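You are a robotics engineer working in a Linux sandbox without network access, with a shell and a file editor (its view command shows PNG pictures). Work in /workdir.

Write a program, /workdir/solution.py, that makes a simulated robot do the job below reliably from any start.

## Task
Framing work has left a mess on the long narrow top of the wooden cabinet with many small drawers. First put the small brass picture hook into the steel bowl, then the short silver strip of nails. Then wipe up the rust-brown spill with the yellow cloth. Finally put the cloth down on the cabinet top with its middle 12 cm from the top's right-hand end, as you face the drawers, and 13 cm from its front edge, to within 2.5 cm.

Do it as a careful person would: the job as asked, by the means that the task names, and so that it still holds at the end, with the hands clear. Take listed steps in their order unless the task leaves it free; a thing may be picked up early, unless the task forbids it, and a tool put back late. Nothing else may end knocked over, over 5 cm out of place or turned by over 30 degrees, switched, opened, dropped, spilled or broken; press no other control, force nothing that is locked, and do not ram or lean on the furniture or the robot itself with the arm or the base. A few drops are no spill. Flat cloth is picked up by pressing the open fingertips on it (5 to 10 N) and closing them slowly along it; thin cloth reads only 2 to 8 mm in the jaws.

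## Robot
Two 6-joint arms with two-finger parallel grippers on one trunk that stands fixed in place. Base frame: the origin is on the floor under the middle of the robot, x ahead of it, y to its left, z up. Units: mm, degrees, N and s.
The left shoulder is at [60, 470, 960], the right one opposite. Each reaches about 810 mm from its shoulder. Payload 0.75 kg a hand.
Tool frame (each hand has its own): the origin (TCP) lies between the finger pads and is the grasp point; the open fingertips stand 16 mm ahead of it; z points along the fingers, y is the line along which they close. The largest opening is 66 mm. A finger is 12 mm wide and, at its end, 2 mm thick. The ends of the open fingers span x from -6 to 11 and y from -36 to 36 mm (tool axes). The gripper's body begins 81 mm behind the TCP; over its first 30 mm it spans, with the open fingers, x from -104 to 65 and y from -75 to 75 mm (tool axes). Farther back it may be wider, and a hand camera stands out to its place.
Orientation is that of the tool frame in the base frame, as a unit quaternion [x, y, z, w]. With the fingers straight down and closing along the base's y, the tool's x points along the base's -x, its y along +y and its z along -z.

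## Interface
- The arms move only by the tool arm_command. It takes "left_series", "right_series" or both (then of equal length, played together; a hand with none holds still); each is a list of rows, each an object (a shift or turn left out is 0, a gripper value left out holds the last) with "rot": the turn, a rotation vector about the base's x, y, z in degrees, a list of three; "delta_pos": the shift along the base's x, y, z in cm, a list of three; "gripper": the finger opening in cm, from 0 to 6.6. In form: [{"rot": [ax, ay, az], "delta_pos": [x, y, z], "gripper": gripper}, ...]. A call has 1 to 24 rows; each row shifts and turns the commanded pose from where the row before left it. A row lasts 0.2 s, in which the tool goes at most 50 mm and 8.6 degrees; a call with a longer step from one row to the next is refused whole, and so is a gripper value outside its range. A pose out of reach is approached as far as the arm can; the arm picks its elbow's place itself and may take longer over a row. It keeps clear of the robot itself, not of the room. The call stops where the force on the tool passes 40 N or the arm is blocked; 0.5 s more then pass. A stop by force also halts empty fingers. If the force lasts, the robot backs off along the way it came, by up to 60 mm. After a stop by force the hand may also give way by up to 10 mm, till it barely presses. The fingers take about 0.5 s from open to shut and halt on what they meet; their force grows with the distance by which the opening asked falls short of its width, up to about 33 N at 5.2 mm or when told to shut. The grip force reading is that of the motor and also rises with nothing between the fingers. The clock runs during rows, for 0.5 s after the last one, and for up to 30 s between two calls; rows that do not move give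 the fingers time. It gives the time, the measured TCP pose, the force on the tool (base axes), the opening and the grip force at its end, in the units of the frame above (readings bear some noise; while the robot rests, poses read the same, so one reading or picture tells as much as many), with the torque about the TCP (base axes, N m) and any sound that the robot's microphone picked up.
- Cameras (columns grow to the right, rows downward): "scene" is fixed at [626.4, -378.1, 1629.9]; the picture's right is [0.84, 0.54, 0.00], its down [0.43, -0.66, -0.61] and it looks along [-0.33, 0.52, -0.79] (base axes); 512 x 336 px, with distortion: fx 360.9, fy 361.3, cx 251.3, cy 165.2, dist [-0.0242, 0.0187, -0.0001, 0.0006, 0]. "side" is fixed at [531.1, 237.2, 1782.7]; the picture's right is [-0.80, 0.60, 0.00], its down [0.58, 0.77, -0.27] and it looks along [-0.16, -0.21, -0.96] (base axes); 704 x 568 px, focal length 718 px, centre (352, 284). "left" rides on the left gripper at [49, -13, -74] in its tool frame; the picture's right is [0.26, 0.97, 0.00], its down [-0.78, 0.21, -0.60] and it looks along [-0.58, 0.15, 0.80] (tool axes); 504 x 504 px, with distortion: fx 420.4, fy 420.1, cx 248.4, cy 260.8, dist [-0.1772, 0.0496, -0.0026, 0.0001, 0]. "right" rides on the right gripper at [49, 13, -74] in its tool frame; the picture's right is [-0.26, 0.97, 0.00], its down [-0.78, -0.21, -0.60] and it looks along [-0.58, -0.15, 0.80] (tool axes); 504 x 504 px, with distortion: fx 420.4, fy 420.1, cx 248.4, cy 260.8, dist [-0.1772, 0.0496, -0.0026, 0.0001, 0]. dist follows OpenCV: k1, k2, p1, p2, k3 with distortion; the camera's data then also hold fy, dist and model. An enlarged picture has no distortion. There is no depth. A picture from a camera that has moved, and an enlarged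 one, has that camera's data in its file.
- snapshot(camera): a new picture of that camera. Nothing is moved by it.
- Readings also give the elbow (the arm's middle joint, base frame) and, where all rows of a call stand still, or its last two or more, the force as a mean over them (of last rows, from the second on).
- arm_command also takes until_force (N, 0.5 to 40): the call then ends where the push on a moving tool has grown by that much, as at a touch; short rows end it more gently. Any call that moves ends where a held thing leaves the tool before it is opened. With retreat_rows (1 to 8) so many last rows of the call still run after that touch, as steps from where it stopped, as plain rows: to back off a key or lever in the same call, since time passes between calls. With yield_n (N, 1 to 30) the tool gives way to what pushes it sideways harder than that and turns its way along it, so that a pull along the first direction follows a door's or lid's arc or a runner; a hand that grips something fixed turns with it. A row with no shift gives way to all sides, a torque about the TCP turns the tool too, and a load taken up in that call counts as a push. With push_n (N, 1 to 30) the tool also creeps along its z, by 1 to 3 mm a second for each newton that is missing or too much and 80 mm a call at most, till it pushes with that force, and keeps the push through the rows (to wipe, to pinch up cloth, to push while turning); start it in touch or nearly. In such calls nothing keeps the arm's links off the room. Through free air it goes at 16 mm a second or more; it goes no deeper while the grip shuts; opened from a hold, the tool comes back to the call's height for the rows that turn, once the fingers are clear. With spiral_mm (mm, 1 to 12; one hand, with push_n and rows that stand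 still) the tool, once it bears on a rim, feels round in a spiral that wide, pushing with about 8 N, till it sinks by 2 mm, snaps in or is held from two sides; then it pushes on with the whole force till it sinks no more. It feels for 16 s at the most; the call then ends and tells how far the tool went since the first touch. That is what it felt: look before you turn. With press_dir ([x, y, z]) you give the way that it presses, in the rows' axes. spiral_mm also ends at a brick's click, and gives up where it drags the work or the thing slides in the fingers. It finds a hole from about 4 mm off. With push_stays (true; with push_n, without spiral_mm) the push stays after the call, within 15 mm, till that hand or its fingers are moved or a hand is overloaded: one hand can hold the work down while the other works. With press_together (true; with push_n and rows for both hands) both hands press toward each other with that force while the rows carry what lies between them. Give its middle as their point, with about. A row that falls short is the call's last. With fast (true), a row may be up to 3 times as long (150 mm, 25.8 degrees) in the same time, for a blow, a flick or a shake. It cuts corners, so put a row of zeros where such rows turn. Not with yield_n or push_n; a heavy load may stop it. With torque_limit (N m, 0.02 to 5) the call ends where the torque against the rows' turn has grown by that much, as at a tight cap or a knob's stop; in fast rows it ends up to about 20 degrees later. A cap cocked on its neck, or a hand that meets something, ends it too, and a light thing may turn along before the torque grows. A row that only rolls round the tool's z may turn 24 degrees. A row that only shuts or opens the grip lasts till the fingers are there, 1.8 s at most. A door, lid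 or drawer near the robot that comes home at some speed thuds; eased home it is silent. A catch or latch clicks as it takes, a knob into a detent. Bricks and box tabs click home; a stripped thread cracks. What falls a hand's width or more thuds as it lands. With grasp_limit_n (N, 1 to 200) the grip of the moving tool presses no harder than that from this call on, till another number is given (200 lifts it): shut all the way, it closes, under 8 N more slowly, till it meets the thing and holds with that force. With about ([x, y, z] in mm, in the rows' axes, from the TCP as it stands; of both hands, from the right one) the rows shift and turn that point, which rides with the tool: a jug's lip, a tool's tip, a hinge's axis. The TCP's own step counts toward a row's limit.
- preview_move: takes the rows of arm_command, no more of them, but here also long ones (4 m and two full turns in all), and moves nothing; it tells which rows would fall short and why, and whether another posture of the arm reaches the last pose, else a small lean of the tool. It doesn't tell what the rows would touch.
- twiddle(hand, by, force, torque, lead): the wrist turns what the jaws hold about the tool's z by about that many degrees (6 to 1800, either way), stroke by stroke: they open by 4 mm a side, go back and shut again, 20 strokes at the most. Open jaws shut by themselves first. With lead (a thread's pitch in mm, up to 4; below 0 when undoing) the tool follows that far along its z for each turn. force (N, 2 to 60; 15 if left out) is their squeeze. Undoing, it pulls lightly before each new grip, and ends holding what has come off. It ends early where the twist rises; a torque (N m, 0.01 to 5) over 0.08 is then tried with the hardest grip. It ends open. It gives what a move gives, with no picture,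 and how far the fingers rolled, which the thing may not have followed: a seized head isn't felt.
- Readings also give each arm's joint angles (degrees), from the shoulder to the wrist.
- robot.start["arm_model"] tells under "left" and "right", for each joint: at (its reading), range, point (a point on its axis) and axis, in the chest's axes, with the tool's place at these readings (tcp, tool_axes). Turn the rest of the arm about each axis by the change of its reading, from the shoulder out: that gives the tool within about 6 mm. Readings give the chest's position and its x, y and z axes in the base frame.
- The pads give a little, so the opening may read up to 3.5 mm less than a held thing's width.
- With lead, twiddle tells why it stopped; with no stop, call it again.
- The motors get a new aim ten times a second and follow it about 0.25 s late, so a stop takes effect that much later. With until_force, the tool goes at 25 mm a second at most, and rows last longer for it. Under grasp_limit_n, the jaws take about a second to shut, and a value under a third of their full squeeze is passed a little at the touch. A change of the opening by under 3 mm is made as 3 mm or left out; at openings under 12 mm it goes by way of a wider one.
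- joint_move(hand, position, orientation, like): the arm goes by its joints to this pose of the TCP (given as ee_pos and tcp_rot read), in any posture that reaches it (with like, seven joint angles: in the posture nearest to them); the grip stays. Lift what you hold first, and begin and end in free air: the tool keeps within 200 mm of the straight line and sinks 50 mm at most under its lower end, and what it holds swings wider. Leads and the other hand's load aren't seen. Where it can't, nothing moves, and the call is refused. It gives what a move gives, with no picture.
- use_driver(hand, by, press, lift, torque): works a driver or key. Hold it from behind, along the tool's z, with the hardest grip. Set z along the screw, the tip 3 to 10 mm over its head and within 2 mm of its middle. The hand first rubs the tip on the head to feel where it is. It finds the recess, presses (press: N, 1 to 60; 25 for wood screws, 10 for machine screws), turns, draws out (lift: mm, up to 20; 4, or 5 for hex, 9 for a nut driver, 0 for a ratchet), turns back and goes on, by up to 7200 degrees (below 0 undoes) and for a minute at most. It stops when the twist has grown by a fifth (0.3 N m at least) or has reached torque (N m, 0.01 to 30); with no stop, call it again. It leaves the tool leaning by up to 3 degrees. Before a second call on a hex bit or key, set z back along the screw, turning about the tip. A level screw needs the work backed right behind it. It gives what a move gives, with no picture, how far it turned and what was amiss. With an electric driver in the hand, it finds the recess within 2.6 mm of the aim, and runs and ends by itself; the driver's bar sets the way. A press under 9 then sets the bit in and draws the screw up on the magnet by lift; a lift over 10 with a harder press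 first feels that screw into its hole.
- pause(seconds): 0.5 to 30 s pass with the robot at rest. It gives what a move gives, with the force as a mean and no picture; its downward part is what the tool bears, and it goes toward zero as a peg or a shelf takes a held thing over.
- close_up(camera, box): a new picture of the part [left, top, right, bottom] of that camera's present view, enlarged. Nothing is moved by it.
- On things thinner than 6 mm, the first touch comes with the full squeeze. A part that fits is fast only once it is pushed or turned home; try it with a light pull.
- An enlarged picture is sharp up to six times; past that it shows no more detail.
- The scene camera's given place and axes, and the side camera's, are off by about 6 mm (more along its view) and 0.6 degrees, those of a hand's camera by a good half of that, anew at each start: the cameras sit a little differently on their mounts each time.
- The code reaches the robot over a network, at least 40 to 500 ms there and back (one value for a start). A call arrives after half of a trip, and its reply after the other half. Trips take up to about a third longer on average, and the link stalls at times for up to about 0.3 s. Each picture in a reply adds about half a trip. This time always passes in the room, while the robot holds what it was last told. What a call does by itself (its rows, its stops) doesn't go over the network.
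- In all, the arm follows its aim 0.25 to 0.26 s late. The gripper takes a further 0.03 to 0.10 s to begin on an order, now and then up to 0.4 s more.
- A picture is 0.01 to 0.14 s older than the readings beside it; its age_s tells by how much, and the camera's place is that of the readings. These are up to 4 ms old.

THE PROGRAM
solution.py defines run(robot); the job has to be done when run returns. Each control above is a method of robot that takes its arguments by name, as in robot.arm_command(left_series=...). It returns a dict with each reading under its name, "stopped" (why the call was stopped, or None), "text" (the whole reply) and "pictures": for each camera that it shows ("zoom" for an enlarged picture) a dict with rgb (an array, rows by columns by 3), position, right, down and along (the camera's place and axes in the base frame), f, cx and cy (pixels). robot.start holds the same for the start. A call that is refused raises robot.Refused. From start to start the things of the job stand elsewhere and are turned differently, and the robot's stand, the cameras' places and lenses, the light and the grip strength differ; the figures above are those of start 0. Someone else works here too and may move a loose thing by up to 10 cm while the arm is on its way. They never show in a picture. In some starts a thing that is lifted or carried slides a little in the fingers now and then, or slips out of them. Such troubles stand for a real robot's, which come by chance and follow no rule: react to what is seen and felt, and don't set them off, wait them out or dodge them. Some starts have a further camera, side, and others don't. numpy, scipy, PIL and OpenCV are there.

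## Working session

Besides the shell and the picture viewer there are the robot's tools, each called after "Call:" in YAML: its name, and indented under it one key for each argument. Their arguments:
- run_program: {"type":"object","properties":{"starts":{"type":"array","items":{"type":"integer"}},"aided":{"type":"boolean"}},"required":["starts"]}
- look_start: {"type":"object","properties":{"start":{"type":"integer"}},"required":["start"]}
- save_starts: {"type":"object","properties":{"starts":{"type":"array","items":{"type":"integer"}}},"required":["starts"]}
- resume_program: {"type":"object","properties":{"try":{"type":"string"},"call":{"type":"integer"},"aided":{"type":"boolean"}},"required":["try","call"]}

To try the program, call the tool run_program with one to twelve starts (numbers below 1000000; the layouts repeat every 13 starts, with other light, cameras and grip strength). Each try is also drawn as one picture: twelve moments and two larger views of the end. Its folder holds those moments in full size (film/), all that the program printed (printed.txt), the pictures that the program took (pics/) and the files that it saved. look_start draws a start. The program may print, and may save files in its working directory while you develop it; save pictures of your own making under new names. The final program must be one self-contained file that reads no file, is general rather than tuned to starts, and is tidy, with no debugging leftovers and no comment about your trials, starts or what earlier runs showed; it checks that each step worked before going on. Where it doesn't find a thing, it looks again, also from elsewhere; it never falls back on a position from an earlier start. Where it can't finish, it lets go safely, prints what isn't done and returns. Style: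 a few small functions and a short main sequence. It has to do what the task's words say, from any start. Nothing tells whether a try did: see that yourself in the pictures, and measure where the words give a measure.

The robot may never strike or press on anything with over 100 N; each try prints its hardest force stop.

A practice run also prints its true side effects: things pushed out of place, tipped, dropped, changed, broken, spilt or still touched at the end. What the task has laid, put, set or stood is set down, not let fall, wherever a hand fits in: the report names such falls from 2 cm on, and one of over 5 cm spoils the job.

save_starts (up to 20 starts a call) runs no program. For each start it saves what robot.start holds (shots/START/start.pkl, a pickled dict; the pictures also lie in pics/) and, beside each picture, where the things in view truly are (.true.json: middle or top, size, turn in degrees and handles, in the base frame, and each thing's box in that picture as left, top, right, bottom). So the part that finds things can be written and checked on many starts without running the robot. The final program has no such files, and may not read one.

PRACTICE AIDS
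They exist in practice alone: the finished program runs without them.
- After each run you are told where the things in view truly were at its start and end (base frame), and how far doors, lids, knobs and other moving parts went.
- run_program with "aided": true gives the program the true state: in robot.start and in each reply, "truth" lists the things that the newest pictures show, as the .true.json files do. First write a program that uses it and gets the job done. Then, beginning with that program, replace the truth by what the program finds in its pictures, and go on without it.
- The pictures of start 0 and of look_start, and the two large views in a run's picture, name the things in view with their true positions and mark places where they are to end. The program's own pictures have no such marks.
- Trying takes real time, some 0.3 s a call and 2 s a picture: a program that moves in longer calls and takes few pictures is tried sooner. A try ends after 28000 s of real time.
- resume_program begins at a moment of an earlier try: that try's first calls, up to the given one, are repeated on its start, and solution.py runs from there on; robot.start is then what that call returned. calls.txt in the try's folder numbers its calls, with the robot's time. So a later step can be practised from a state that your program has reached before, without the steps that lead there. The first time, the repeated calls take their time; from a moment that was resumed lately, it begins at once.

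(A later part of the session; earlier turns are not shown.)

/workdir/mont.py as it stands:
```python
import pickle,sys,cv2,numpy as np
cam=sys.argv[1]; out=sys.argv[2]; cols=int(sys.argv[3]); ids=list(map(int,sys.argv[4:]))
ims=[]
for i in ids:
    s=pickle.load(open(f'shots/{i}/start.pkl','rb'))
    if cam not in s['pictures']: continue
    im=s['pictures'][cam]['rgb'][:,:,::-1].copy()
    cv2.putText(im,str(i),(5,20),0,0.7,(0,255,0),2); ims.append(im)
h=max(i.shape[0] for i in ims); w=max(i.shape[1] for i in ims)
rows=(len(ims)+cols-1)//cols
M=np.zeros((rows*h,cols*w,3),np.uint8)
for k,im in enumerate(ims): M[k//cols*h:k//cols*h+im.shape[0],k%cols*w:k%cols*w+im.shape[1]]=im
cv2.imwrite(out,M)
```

View /workdir/v/scene.png

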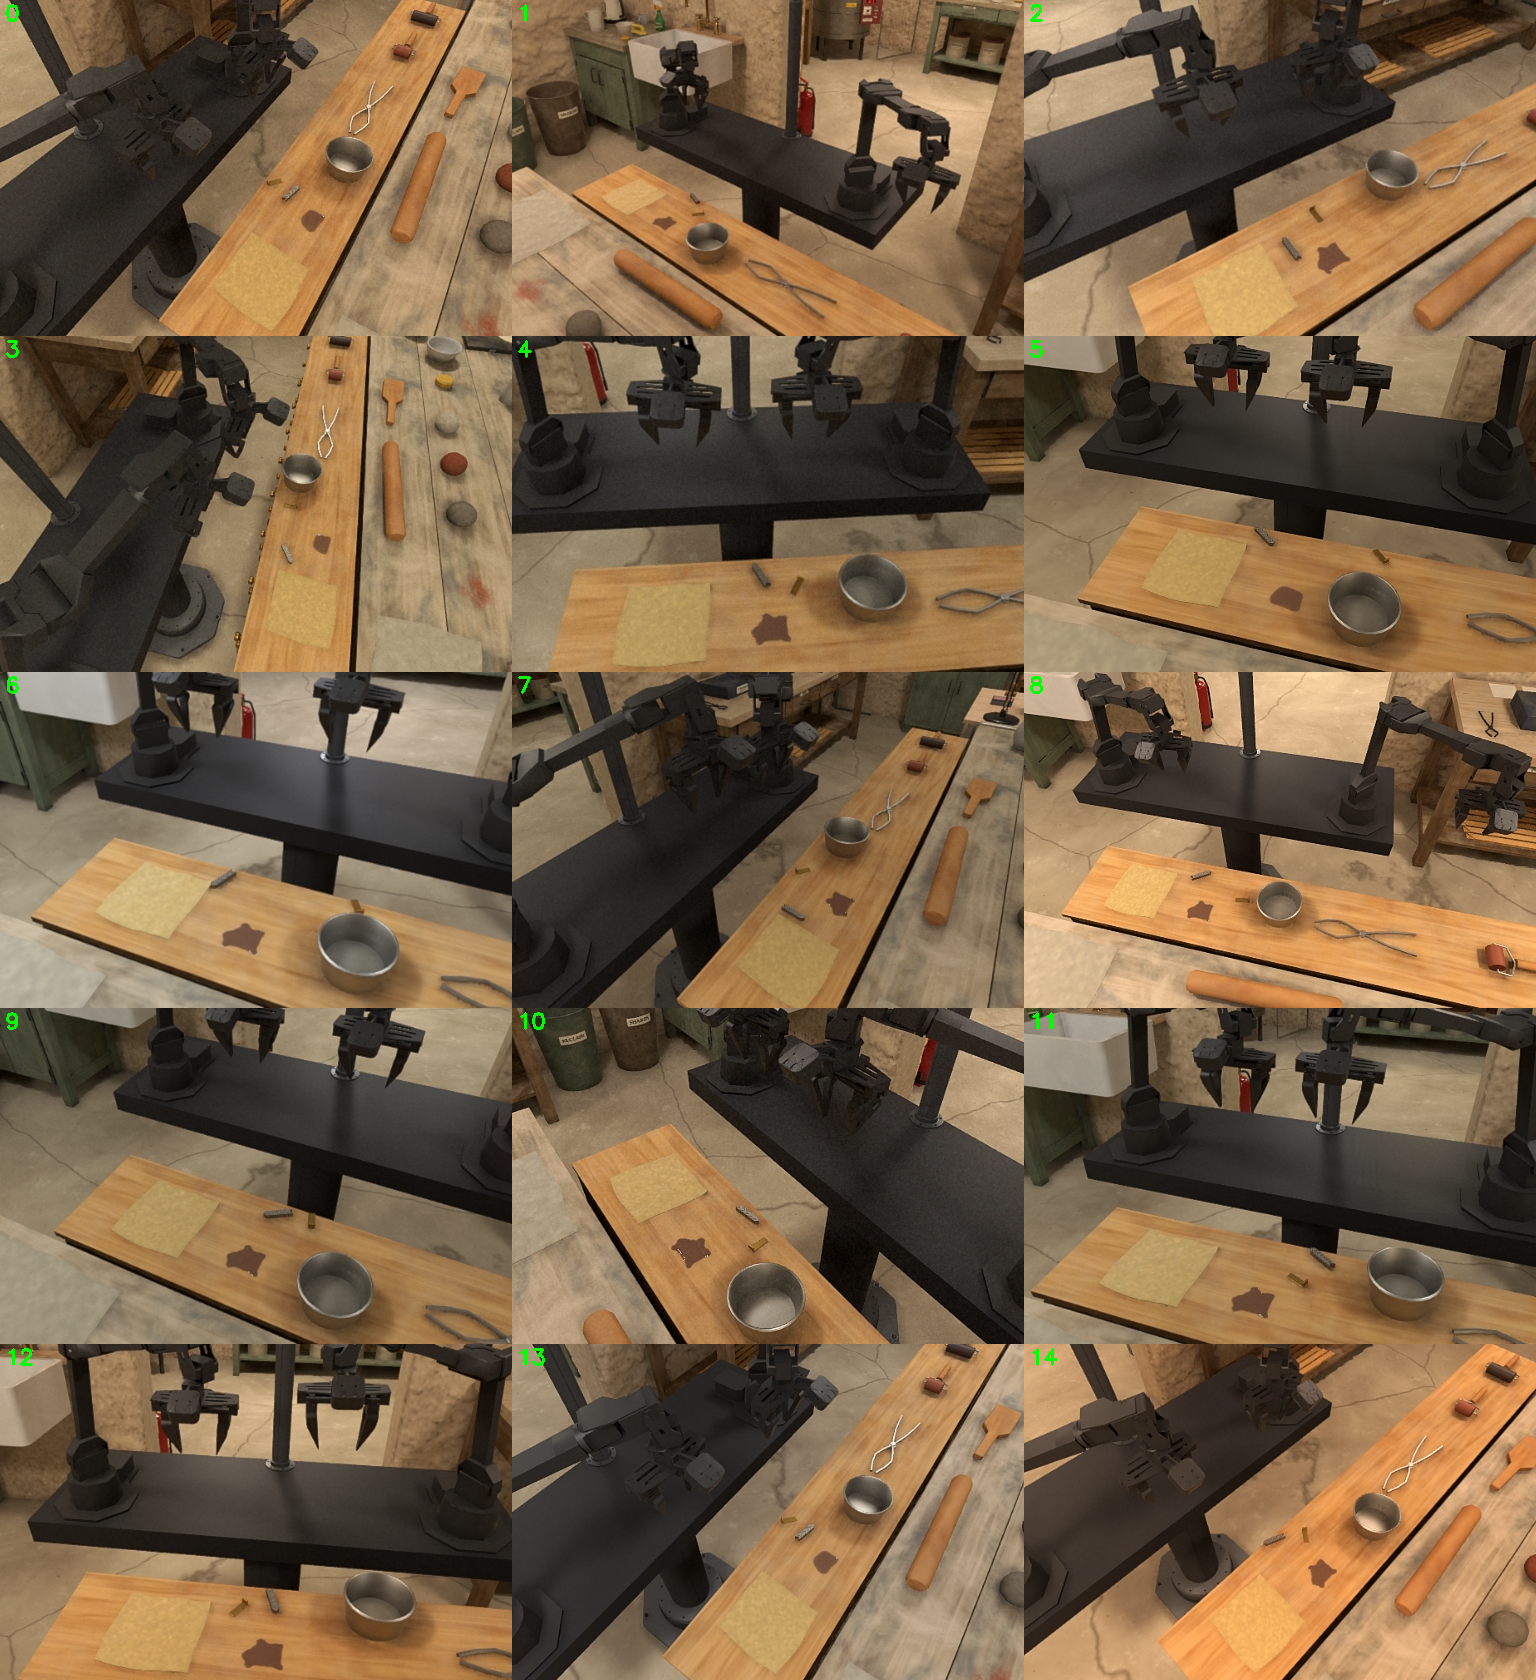

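View /workdir/v/left.png

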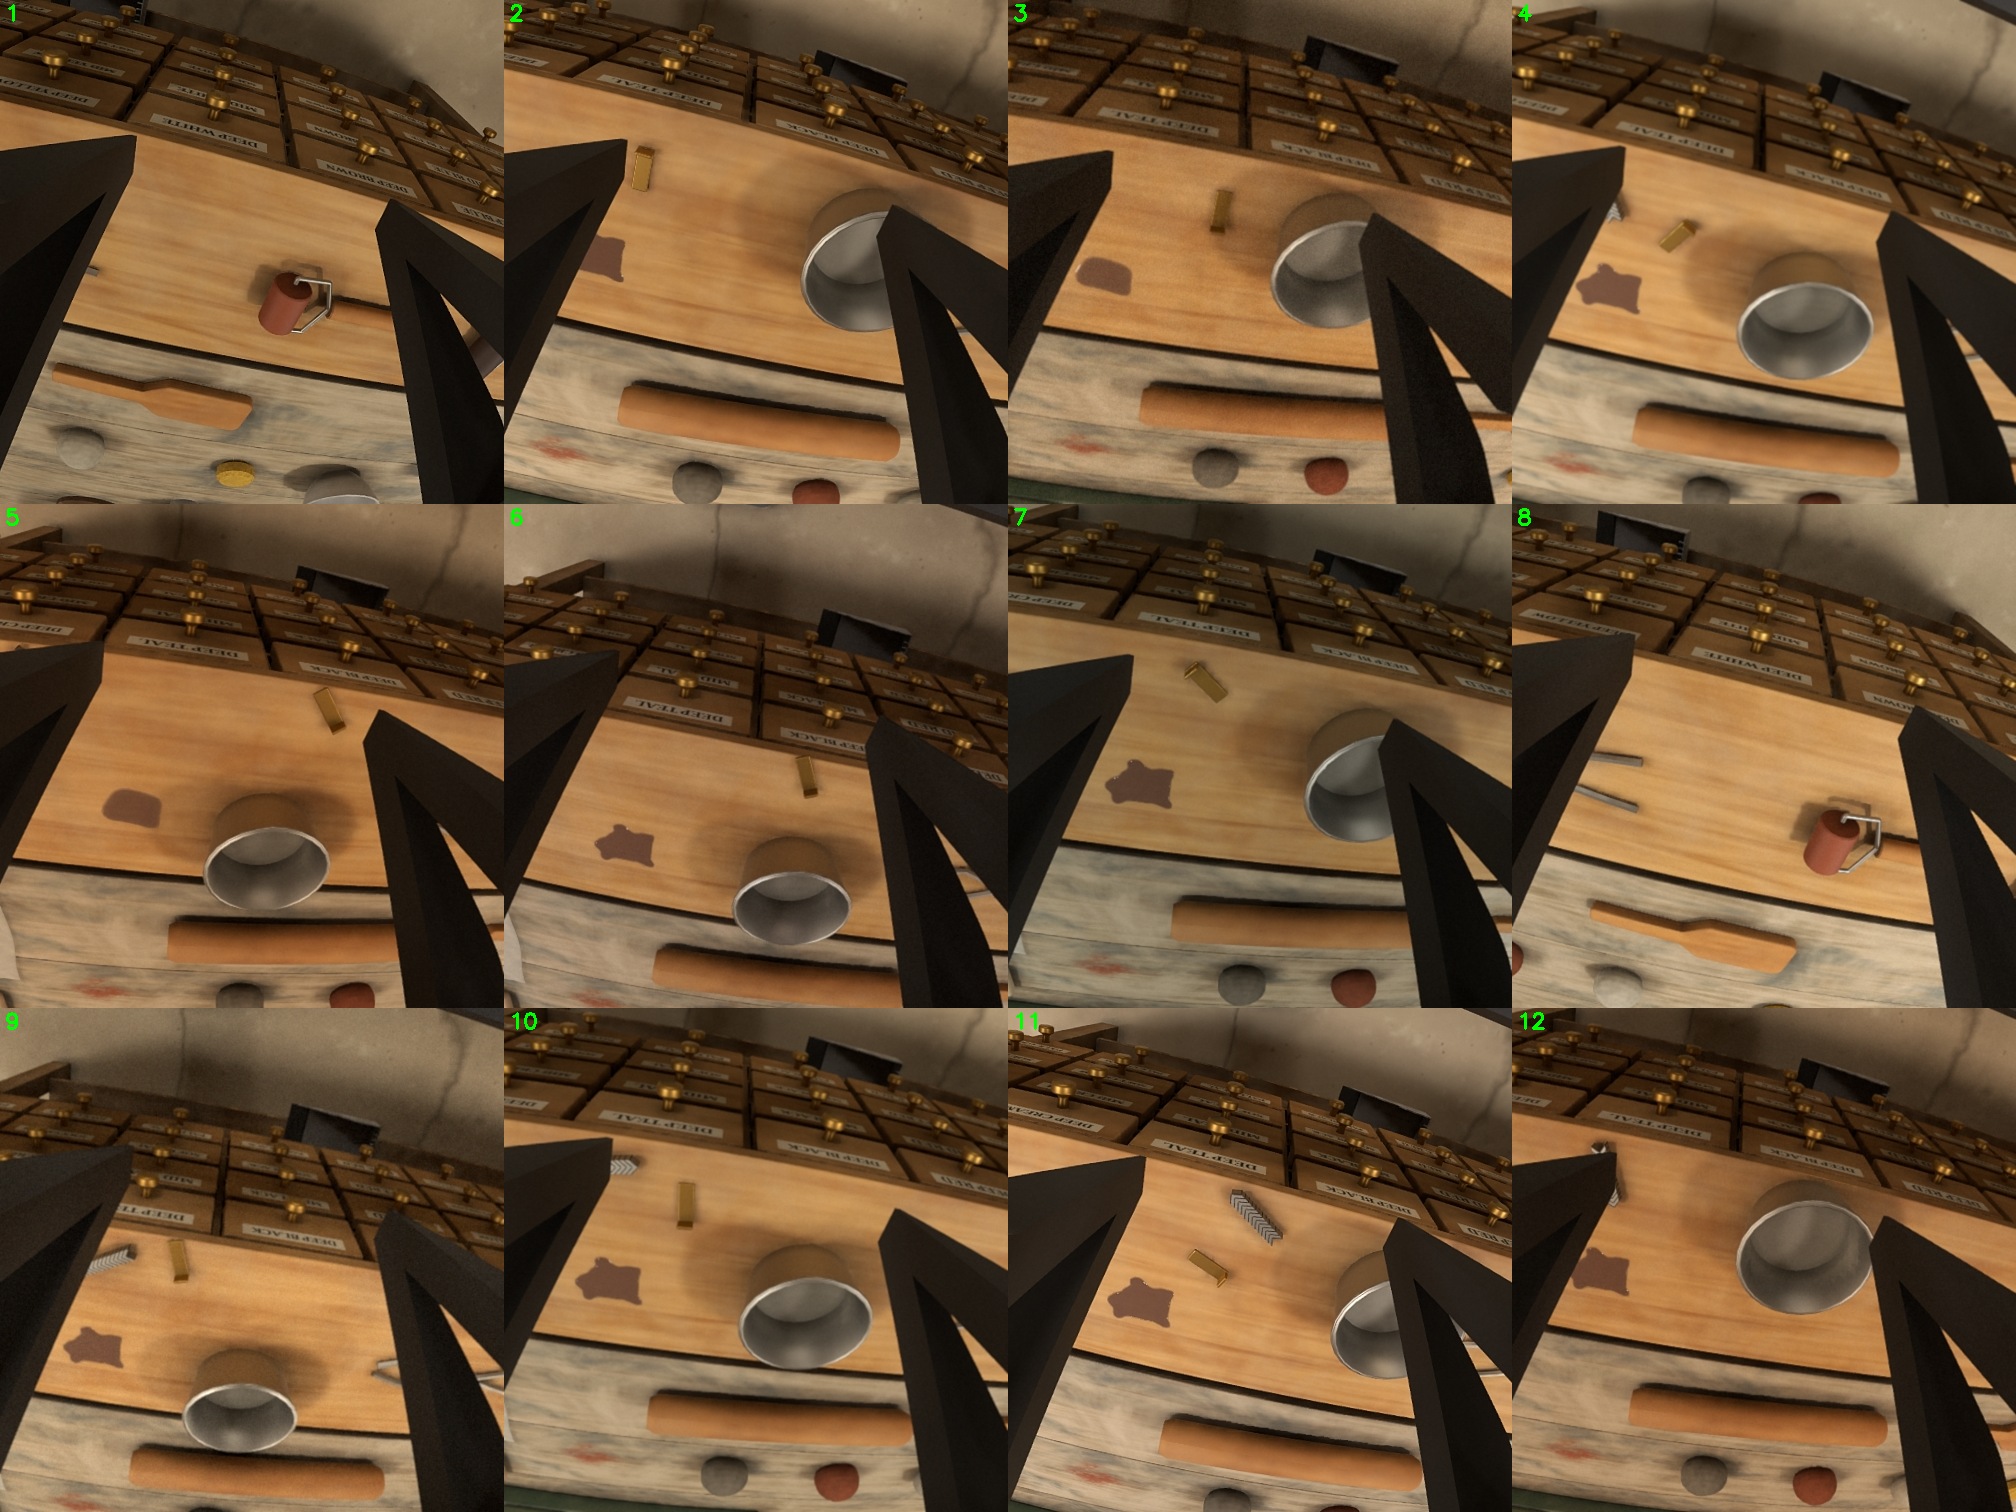

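```bash
cd /workdir; python3 mont.py side v/side.png 4 $(seq 1 12); python3 -c "
import cv2
for n in ['side','right']:
    im=cv2.imread(f'v/{n}.png'); s=1600/im.shape[1]; cv2.imwrite(f'v/{n}.png',cv2.resize(im,None,fx=s,fy=s,interpolation=cv2.INTER_AREA))"
```

```text
(no output)
```

View /workdir/v/side.png

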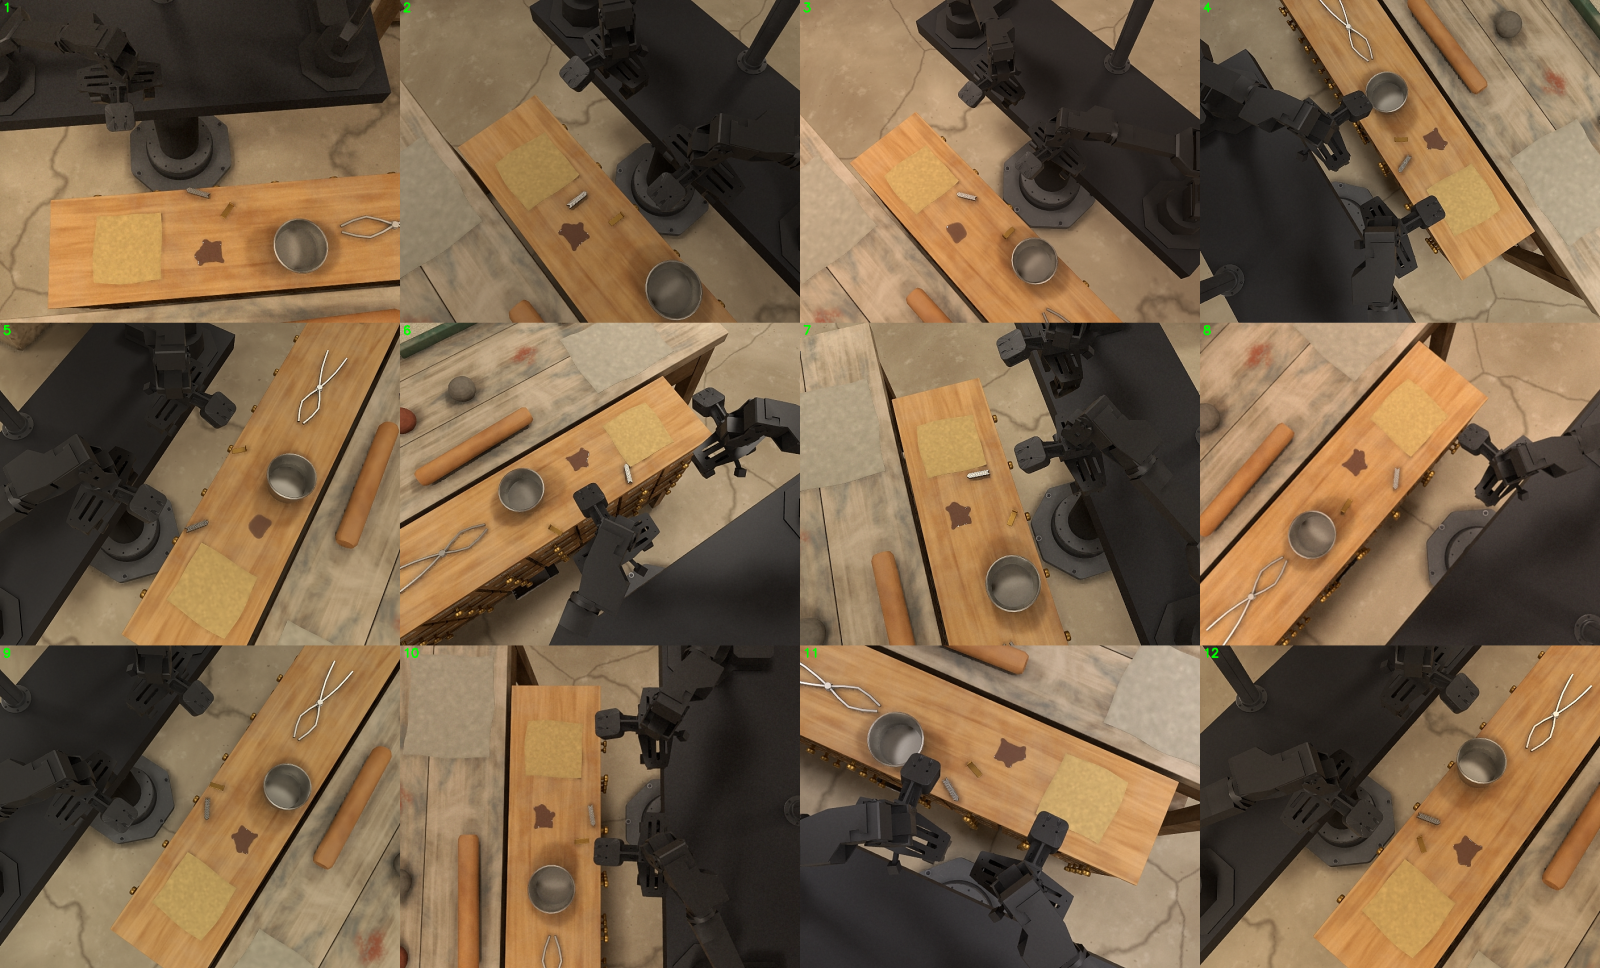

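View /workdir/v/right.png

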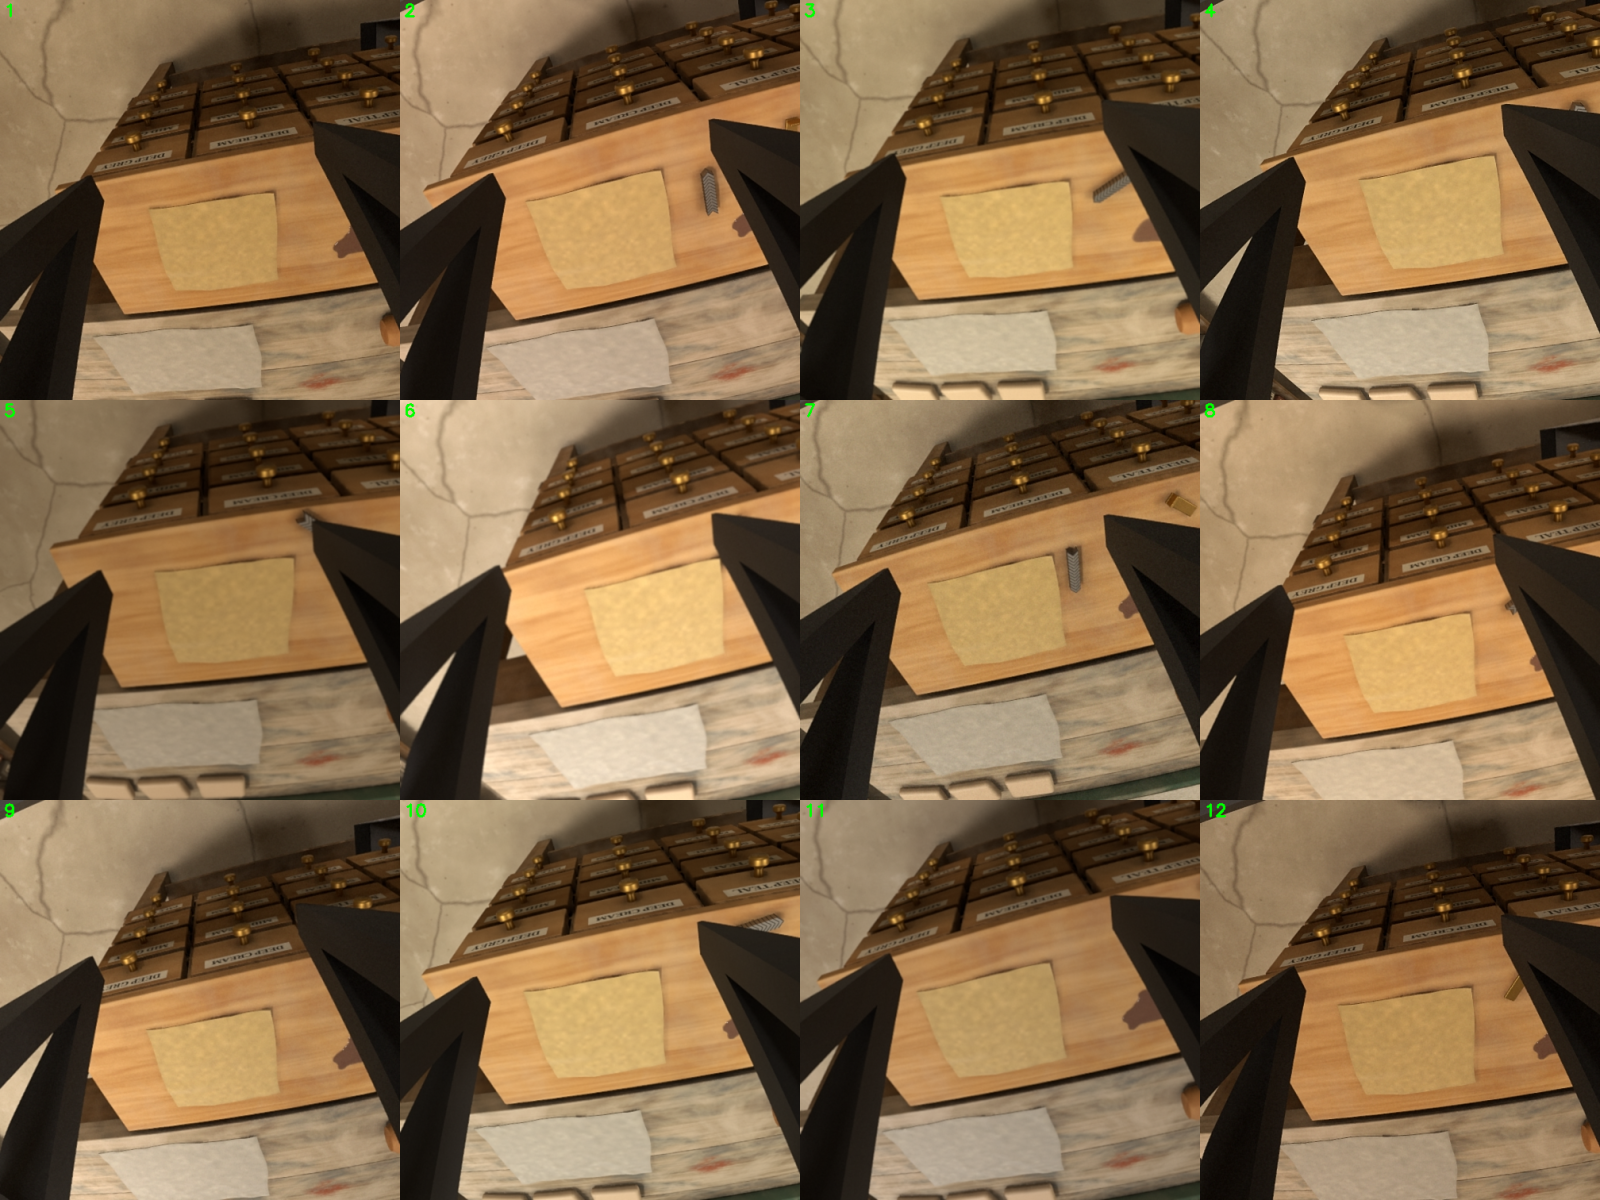

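```bash
cd /workdir; cat > solution.py <<'E'
import numpy as np, pickle, time
from scipy.spatial.transform import Rotation as Rot
LOG=[]
def show(tag,r,h='left'):
    LOG.append((tag,{k:v for k,v in r.items()}))
    print(tag,'t',r.get('clock'),r.get(h+'_ee_pos'),r.get(h+'_tcp_rot'),'F',r.get(h+'_ft_force'),'w',r.get(h+'_width'),r.get('stopped'),list(r.get('pictures',{})))
def rows(d,rot=(0,0,0),n=None,g=None):
    d=np.array(d,float);rot=np.array(rot,float)
    if n is None: n=int(max(1,np.ceil(np.linalg.norm(d)/30),np.ceil(np.linalg.norm(rot)/8)))
    out=[]
    for i in range(n):
        r={'delta_pos':list(d/n/10),'rot':list(rot/n)}
        if g is not None: r['gripper']=g
        out.append(r)
    return out
def run(robot):
    s=robot.start
    T={t['name']:t for t in s['truth']} if isinstance(s['truth'],list) else s['truth']
    print(type(s['truth']), T.keys() if isinstance(T,dict) else T)
    print([a for a in dir(robot) if not a.startswith('_')])
    r=robot.close_up(camera='scene',box=[240,150,340,250]); print(r['text']); print({k:(v if k!='rgb' else v.shape) for k,v in r['pictures']['zoom'].items()}); LOG.append(('z',r))
    r=robot.close_up(camera='scene',box=[150,120,420,336]); print({k:(v if k!='rgb' else v.shape) for k,v in r['pictures']['zoom'].items()}); LOG.append(('z',r))
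    r=robot.close_up(camera='left',box=[100,80,200,230]); print({k:(v if k!='rgb' else v.shape) for k,v in r['pictures']['zoom'].items()}); LOG.append(('z',r))
    p=np.array(s['left_ee_pos'])
    goal=np.array([386,118,1040.])
    r=robot.arm_command(left_series=rows(goal-p)); show('a',r); print(r['text'])
    r=robot.arm_command(left_series=rows([0,0,0],n=2)); show('still',r)
    r=robot.arm_command(left_series=rows([0,0,-60])); show('down60',r)
    r=robot.arm_command(left_series=rows([0,0,-50])); show('down50',r)
    r=robot.arm_command(left_series=rows([0,0,0],[0,0,45])); show('rot45',r)
    r=robot.arm_command(left_series=rows([0,0,0],[0,0,-45],g=3.0)); show('rot-45',r)
    r=robot.arm_command(left_series=rows([40,80,0],g=0)); show('shift',r)
    for k in range(3):
        r=robot.arm_command(left_series=rows([2,0,0])); show('2mm',r)
    r=robot.arm_command(left_series=rows([0,0,-100],n=20),until_force=5); show('touch',r); print(r['text'])
    r=robot.pause(seconds=0.5); show('pause',r)
    r=robot.arm_command(left_series=rows([0,0,0],n=1)); show('still',r)
    r=robot.arm_command(left_series=rows([0,0,30],g=6.6)); show('up30',r)
    r=robot.arm_command(left_series=rows([0,0,100])); show('up100',r)
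    pickle.dump(LOG,open('log.pkl','wb'))
E
```

```text
(no output)
```

Call:
run_program:
  starts: [0]
  aided: true

```text
start 0: the program ran to its end; ended at 23 s after 18 calls; force stops 0; side effects: none; picture: runs/002_start0/film.png
truly, at the start (base frame, mm): picture hook middle [386.0, 118.0, 865.0], turned -131.0 degrees; weighing bowl middle [523.0, 264.0, 888.0], turned -70.0 degrees; nail strip middle [441.0, 110.0, 863.0], turned 78.0 degrees; chamois cloth middle [493.0, -123.0, 859.0], its own corners [[415.0, -40.0, 864.0], [410.0, -196.0, 859.0], [567.0, -204.0, 860.0], [572.0, -46.0, 859.0]], 100% lying open; glaze library top top [490.0, 500.0, 858.0], turned -90.0 degrees; deep teal drawer middle [447.0, 105.0, 780.0], slid to 0.0 (shut 0.0, open 172.0); deep black drawer middle [447.0, 263.0, 780.0], slid to 0.0 (shut 0.0, open 172.0); deep cream drawer middle [447.0, -53.0, 780.0], slid to 0.0 (shut 0.0, open 172.0); deep grey drawer middle [447.0, -211.0, 780.0], slid to 0.0 (shut 0.0, open 172.0); deep red drawer middle [447.0, 421.0, 780.0], slid to 0.0 (shut 0.0, open 172.0); mid teal drawer middle [447.0, 105.0, 687.0], slid to 0.0 (shut 0.0, open 172.0)
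truly, at the end (base frame, mm): picture hook middle [427.0, 194.0, 865.0], turned -132.0 degrees; weighing bowl middle [523.0, 264.0, 888.0], turned -70.0 degrees; nail strip middle [441.0, 110.0, 863.0], turned 78.0 degrees; chamois cloth middle [493.0, -123.0, 859.0], its own corners [[415.0, -40.0, 864.0], [410.0, -196.0, 859.0], [567.0, -204.0, 860.0], [572.0, -46.0, 859.0]], 100% lying open; glaze library top top [490.0, 500.0, 858.0], turned -90.0 degrees; deep black drawer middle [447.0, 263.0, 780.0], slid to 0.0 (shut 0.0, open 172.0); deep teal drawer middle [447.0, 105.0, 780.0], slid to 0.0 (shut 0.0, open 172.0); rolling pin middle [710.0, 300.0, 886.0], turned 92.0 degrees; deep red drawer middle [447.0, 421.0, 780.0], slid to 0.0 (shut 0.0, open 172.0); mid black drawer middle [447.0, 263.0, 687.0], slid to 0.0 (shut 0.0, open 172.0); deep cream drawer middle [447.0, -53.0, 780.0], slid to 0.0 (shut 0.0, open 172.0); mid teal drawer middle [447.0, 105.0, 687.0], slid to 0.0 (shut 0.0, open 172.0); dipping tongs middle [488.0, 524.0, 862.0], turned -90.0 degrees; dipping tongs leg middle [491.0, 521.0, 862.0], turned to 0.0 degrees (shut 0.0, open 40.0); deep grey drawer middle [447.0, -211.0, 780.0], slid to 0.0 (shut 0.0, open 172.0); mid red drawer middle [447.0, 421.0, 687.0], slid to 0.0 (shut 0.0, open 172.0)
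truly, parts that move: deep teal drawer slides from 0 (shut) to 172 (open) mm: 0 at the start, 0 to 0 on the way, 0 at the end; deep black drawer slides from 0 (shut) to 172 (open) mm: 0 at the start, 0 to 0 on the way, 0 at the end; deep cream drawer slides from 0 (shut) to 172 (open) mm: 0 at the start, 0 to 0 on the way, 0 at the end; deep grey drawer slides from 0 (shut) to 172 (open) mm: 0 at the start, 0 to 0 on the way, 0 at the end; deep red drawer slides from 0 (shut) to 172 (open) mm: 0 at the start, 0 to 0 on the way, 0 at the end; mid teal drawer slides from 0 (shut) to 172 (open) mm: 0 at the start, 0 to 0 on the way, 0 at the end; mid black drawer slides from 0 (shut) to 172 (open) mm: 0 at the start, 0 to 0 on the way, 0 at the end; mid cream drawer slides from 0 (shut) to 172 (open) mm: 0 at the start, 0 to 0 on the way, 0 at the end
ition: [-0.2, -0.1, 959.8]
chest axes: [[1.0, 0.0, 0.0], [0.0, 1.0, 0.0], [0.0, 0.0, 1.0]]
still t 4.2 [382.5, 119.8, 1040.5] [0.0, 1.0, 0.006, -0.006] F [-14.5, 15.3, -7.8] w 66.1 None []
down60 t 5.4 [385.2, 118.3, 983.8] [0.0, 1.0, 0.002, -0.003] F [2.6, -4.1, 6.3] w 66.1 None []
down50 t 6.7 [384.2, 119.6, 936.2] [-0.001, 1.0, 0.001, -0.002] F [1.8, -4.0, 5.6] w 66.1 None []
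rot45 t 8.9 [385.4, 119.5, 932.1] [-0.379, 0.925, 0.002, 0.001] F [0.4, -1.3, 3.6] w 66.1 None []
rot-45 t 11.0 [385.2, 119.6, 931.7] [-0.002, 1.0, 0.003, -0.001] F [0.6, -0.7, 1.6] w 29.9 None []
shift t 12.4 [422.5, 198.9, 918.2] [-0.001, 1.0, 0.012, -0.016] F [16.6, -12.2, 0.6] w 0.0 None []
2mm t 13.5 [423.1, 200.2, 918.1] [-0.001, 1.0, 0.012, -0.016] F [6.3, -5.8, -3.6] w 0.0 None []
2mm t 14.5 [423.8, 201.0, 918.3] [-0.001, 1.0, 0.012, -0.015] F [-4.7, 2.5, -6.2] w 0.0 None []
2mm t 15.6 [426.9, 200.7, 921.5] [-0.001, 1.0, 0.01, -0.012] F [-8.9, 5.7, -6.2] w 0.0 None []
touch t 16.9 [428.4, 200.7, 921.2] [0.0, 1.0, 0.007, -0.01] F [0.3, 0.1, -0.7] w 0.0 stopped in row 3 (left hand): the force on the tool changed by as much as was asked; the commanded pose now lies on the row's line, as far along as the tool got []
clock: 16.9
left_ee_pos: [428.4, 200.7, 921.2]
left_tcp_rot: [0.0, 1.0, 0.007, -0.01]
left_ft_force: [0.3, 0.1, -0.7]
left_moment: [-0.19, -0.12, 0.05]
left_width: 0.0
left_gripper_force: 25.3
left_joint angles: [36.2, 23.7, 0.0, 83.8, 0.1, 73.9, 36.1]
left_elbow: [201.1, 366.9, 1211.0]
right_ee_pos: [266.8, -115.1, 1104.8]
right_tcp_rot: [0.001, 1.0, -0.004, -0.003]
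right_ft_force: [-1.1, 0.3, -0.1]
right_moment: [0.04, 0.0, -0.04]
right_width: 66.1
right_gripper_force: 0.1
right_joint angles: [59.8, 11.8, 0.0, 66.1, 0.0, 102.7, 59.8]
right_elbow: [119.9, -367.0, 1242.0]
left joints allow a turn about the tool's z of: [210.0, -140.0]
chest position: [-0.2, -0.1, 959.8]
chest axes: [[1.0, 0.0, 0.0], [0.0, 1.0, 0.0], [0.0, 0.0, 1.0]]
stopped in row 3 (left hand): the force on the tool changed by as much as was asked; the commanded pose now lies on the row's line, as far along as the tool got
pause t 18.2 [428.6, 200.7, 921.1] [0.0, 1.0, 0.006, -0.009] F [7.3, -5.5, 3.7] w 0.0 None []
still t 19.3 [428.5, 200.7, 921.0] [0.0, 1.0, 0.006, -0.009] F [6.5, -5.3, 2.7] w 0.0 None []
up30 t 20.9 [426.8, 201.2, 939.2] [0.0, 1.0, 0.012, -0.018] F [-1.7, 0.5, -8.4] w 66.1 None []
up100 t 22.5 [431.0, 197.6, 1040.3] [0.001, 1.0, 0.011, -0.016] F [-4.7, 2.5, -8.2] w 66.1 None []
```

```bash
cd /workdir; ls runs/002_start0 runs/002_start0/pics; head -c 3500 runs/002_start0/printed.txt; cat runs/002_start0/calls.txt
```

```text
runs/002_start0:
calls.txt
film
film.png
log.pkl
pics
printed.txt
solution.py

runs/002_start0/pics:
000_left.json
000_left.png
000_right.json
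000_right.png
000_scene.json
000_scene.png
000_side.json
000_side.png
001_zoom.json
001_zoom.png
002_zoom.json
002_zoom.png
003_zoom.json
003_zoom.png
<class 'list'> dict_keys(['picture hook', 'weighing bowl', 'nail strip', 'chamois cloth', 'glaze library top', 'deep teal drawer', 'deep black drawer', 'deep cream drawer', 'deep grey drawer', 'deep red drawer', 'mid teal drawer'])
['Refused', 'start']
3.33 times; it has an f, cx and cy of its own
{'position': array([ 626.4, -378.1, 1629.9]), 'right': array([0.8417, 0.54  , 0.    ]), 'down': array([ 0.4266, -0.6649, -0.6132]), 'along': array([-0.3311,  0.5161, -0.7899]), 'f': 1200.5, 'cx': 126.9, 'cy': 50.4, 'age_s': 0.068, 'rgb': (333, 512, 3)}
{'position': array([ 626.4, -378.1, 1629.9]), 'right': array([0.8417, 0.54  , 0.    ]), 'down': array([ 0.4266, -0.6649, -0.6132]), 'along': array([-0.3311,  0.5161, -0.7899]), 'f': 553.2, 'cx': 204.0, 'cy': 69.4, 'age_s': 0.067, 'rgb': (333, 512, 3)}
{'position': array([ 261. ,  162.3, 1179.4]), 'right': array([-0.256 ,  0.9667,  0.0116]), 'down': array([0.7809, 0.1996, 0.5918]), 'along': array([ 0.5697,  0.1605, -0.806 ]), 'f': 1326.8, 'cx': 575.7, 'cy': 601.5, 'age_s': 0.074, 'rgb': (504, 504, 3)}
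a t 3.0 [381.4, 120.3, 1040.4] [-0.001, 1.0, 0.007, -0.007] F [-14.2, 14.3, -7.4] w 66.1 None []
clock: 3.0
left_ee_pos: [381.4, 120.3, 1040.4]
left_tcp_rot: [-0.001, 1.0, 0.007, -0.007]
left_ft_force: [-14.2, 14.3, -7.4]
left_moment: [0.34, 0.26, 0.03]
left_width: 66.1
left_gripper_force: 0.1
left_joint angles: [47.4, 24.9, 0.0, 58.7, 0.1, 97.5, 47.4]
left_elbow: [182.1, 337.0, 1207.0]
right_ee_pos: [266.5, -115.0, 1104.6]
right_tcp_rot: [0.0, 1.0, -0.004, -0.003]
right_ft_force: [-1.0, -1.9, -1.7]
right_moment: [0.14, -0.04, -0.06]
right_width: 66.1
right_gripper_force: 0.1
right_joint angles: [59.8, 11.8, 0.0, 66.2, 0.0, 102.6, 59.8]
right_elbow: [119.9, -367.0, 1242.0]
left joints allow a turn about the tool's z of: [220.0, -120.0]
chest position: [-0.2, -0.1, 959.8]
chest axes: [[1.0, 0.0, 0.0], [0.0, 1.0, 0.0], [0.0, 0.0, 1.0]]
still t 4.2 [382.5, 119.8, 1040.5] [0.0, 1.0, 0.006, -0.006] F [-14.5, 15.3, -7.8] w 66.1 None []
down60 t 5.4 [385.2, 118.3, 983.8] [0.0, 1.0, 0.002, -0.003] F [2.6, -4.1, 6.3] w 66.1 None []
down50 t 6.7 [384.2, 119.6, 936.2] [-0.001, 1.0, 0.001, -0.002] F [1.8, -4.0, 5.6] w 66.1 None []
rot45 t 8.9 [385.4, 119.5, 932.1] [-0.379, 0.925, 0.002, 0.001] F [0.4, -1.3, 3.6] w 66.1 None []
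rot-45 t 11.0 [385.2, 119.6, 931.7] [-0.002, 1.0, 0.003, -0.001] F [0.6, -0.7, 1.6] w 29.9 None []
shift t 12.4 [422.5, 198.9, 918.2] [-0.001, 1.0, 0.012, -0.016] F [16.6, -12.2, 0.6] w 0.0 None []
2mm t 13.5 [423.1, 200.2, 918.1] [-0.001, 1.0, 0.012, -0.016] F [6.3, -5.8, -3.6] w 0.0 None []
2mm t 14.5 [423.8, 201.0, 918.3] [-0.001, 1.0, 0.012, -0.015] F [-4.7, 2.5, -6.2] w 0.0 None []
2mm t 15.6 [426.9, 200.7, 921.5] [-0.001, 1.0, 0.01, -0.012] F [-8.9, 5.7, -6.2] w 0.0 None []
touch t 16.9 [428.4, 200.7, 921.2] [0.0, 1.0, 0.007, -0.01] F [0.3, 0.1, -0.7] w 0.0 stopped in row 3 (left hand): the force on the tool changed by as much as was asked; the commanded pose now lies on the row's line, as far along as the tool got []
clock: 16.9
left_ee_pos: [428.4, 200.7, 921.2]
left_tcp_rot: [0.0, 1.0, 0.007, -0.01]
left_ft_force: [0.3, 0.1, -0.7]
left_moment: [-0.19, -0.12, 0.05]
left_width: 0.0
left_gripper_force: 25.3
left_joint angles: [36.2, 23.7, 0.0, 83.8, 0.1, 73.9, 36.1]
left_elbow: [201.1, 366.9, 1211.0]
right_ee_pos: [266.8, -115.1, 1104.8]
right_tcp_rot: [0.001, 1.0, -0.004, -0.003]
right_ft_force: [-1.1, 0.3, -0.1]
right_moment: [0.04, 0.0, -0.04]
right_width: 66.1
right_gripper_forc1 0.2 s close_up
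2 0.7 s close_up
3 1.2 s close_up
4 3.0 s arm_command
5 4.2 s arm_command
6 5.4 s arm_command
7 6.7 s arm_command
8 8.9 s arm_command
9 11.0 s arm_command
10 12.4 s arm_command
11 13.5 s arm_command
12 14.5 s arm_command
13 15.6 s arm_command
14 16.9 s arm_command
15 18.2 s pause
16 19.3 s arm_command
17 20.9 s arm_command
18 22.5 s arm_command
```

View /workdir/runs/002_start0/film.png

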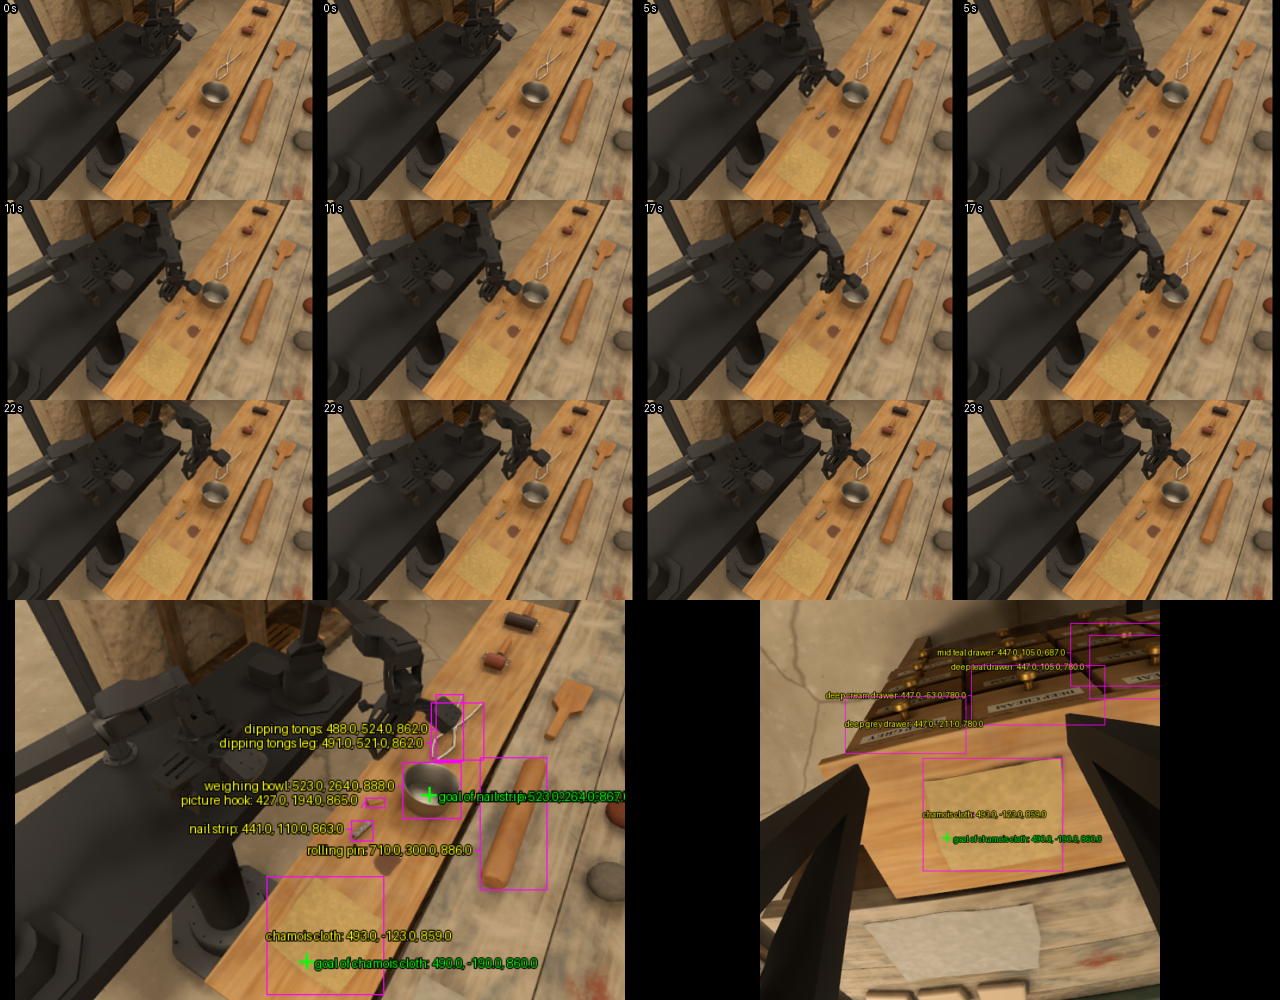

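```bash
cd /workdir; python3 -c "
import cv2,numpy as np
a=[cv2.imread(f'runs/002_start0/pics/00{i}_zoom.png') for i in (1,2,3)]
M=np.zeros((666,1016,3),np.uint8); M[:333,:512]=a[0]; M[333:,:512]=a[1]; M[:504,512:]=a[2]; cv2.imwrite('v/a.png',M)"
```

```text
(no output)
```

View /workdir/v/a.png

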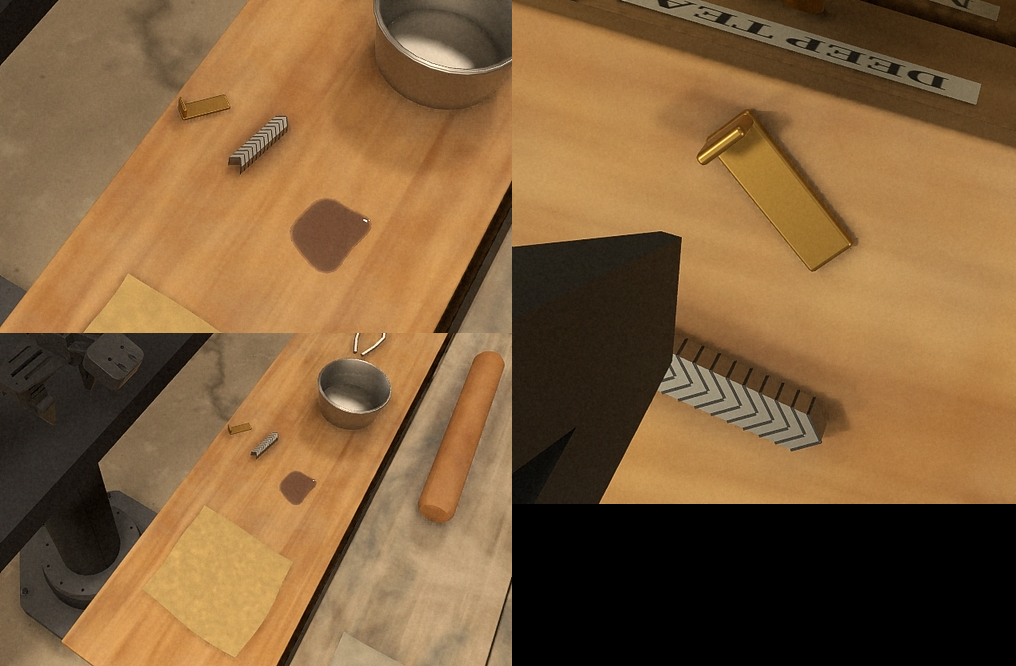

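```bash
cd /workdir; cat > lib.py <<'E'
import pickle,json,glob,cv2,numpy as np
from scipy.spatial.transform import Rotation as Rot
def start(i): return pickle.load(open(f'shots/{i}/start.pkl','rb'))
def truth(i):
    T={}
    for f in glob.glob(f'shots/{i}/pics/*.true.json'):
        for t in json.load(open(f))['things']: T[t['name']]=t
    return T
def corner(i):
    c=truth(i)['chamois cloth']['centre']; return np.array([round((c[0]-133)/10)*10,round((c[1]-187)/10)*10,858.])
def axes(p): return np.array([p['right'],p['down'],p['along']],float)
def project(p,X,R=None,C=None):
    R=axes(p) if R is None else R; C=p['position'] if C is None else C
    c=(X-C)@R.T; z=np.maximum(c[...,2],1e-3); x=c[...,0]/z; y=c[...,1]/z
    if p.get('dist') is not None:
        k1,k2,p1,p2,k3=p['dist']; r=x*x+y*y; rr=np.minimum(r,1.2); g=1+k1*rr+k2*rr*rr+k3*rr**3
        x,y=x*g+2*p1*x*y+p2*(r+2*x*x), y*g+p1*(r+2*y*y)+2*p2*x*y
    return np.stack([x*p['f']+p['cx'],y*p.get('fy',p['f'])+p['cy']],-1)
def rectify(p,x0,x1,y0,y1,z=858,s=1.,R=None,C=None):
    xs=np.arange(x1,x0,-s); ys=np.arange(y1,y0,-s)
    X=np.stack(list(np.meshgrid(xs,ys,indexing='ij'))+[np.full((len(xs),len(ys)),float(z))],-1)
    uv=project(p,X,R,C).astype(np.float32)
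    return cv2.remap(np.ascontiguousarray(p['rgb']),uv[...,0],uv[...,1],cv2.INTER_LINEAR)
def save(n,im): cv2.imwrite(n,np.ascontiguousarray(im[...,::-1]) if im.ndim==3 else im)
def grid(ims,cols):
    h=max(i.shape[0] for i in ims); w=max(i.shape[1] for i in ims); rows=(len(ims)+cols-1)//cols
    M=np.zeros((rows*h,cols*w,3),np.uint8)
    for k,im in enumerate(ims):
        if im.ndim==2: im=np.dstack([im]*3)
        M[k//cols*h:k//cols*h+im.shape[0],k%cols*w:k%cols*w+im.shape[1]]=im
    return M
E
python3 - <<'E'
from lib import *
ims=[]
for i in range(13):
    s=start(i); im=rectify(s['pictures']['side'],330,700,-400,450,s=1.7).copy()
    f=lambda x,y:(int((450-y)/1.7),int((700-x)/1.7))
    for y,c in((470,(0,255,0)),(-470,(0,255,255))):
        for r in (595,700): cv2.circle(im,f(60,y),int(r/1.7),c,1)
    c=corner(i); cv2.rectangle(im,f(c[0],c[1]),f(c[0]+260,600),(255,0,0),1)
    cv2.putText(im,str(i),(5,20),0,0.7,(0,255,0),2); ims.append(im)
save('v/a.png',grid(ims,3))
E
```

```text
(no output)
```

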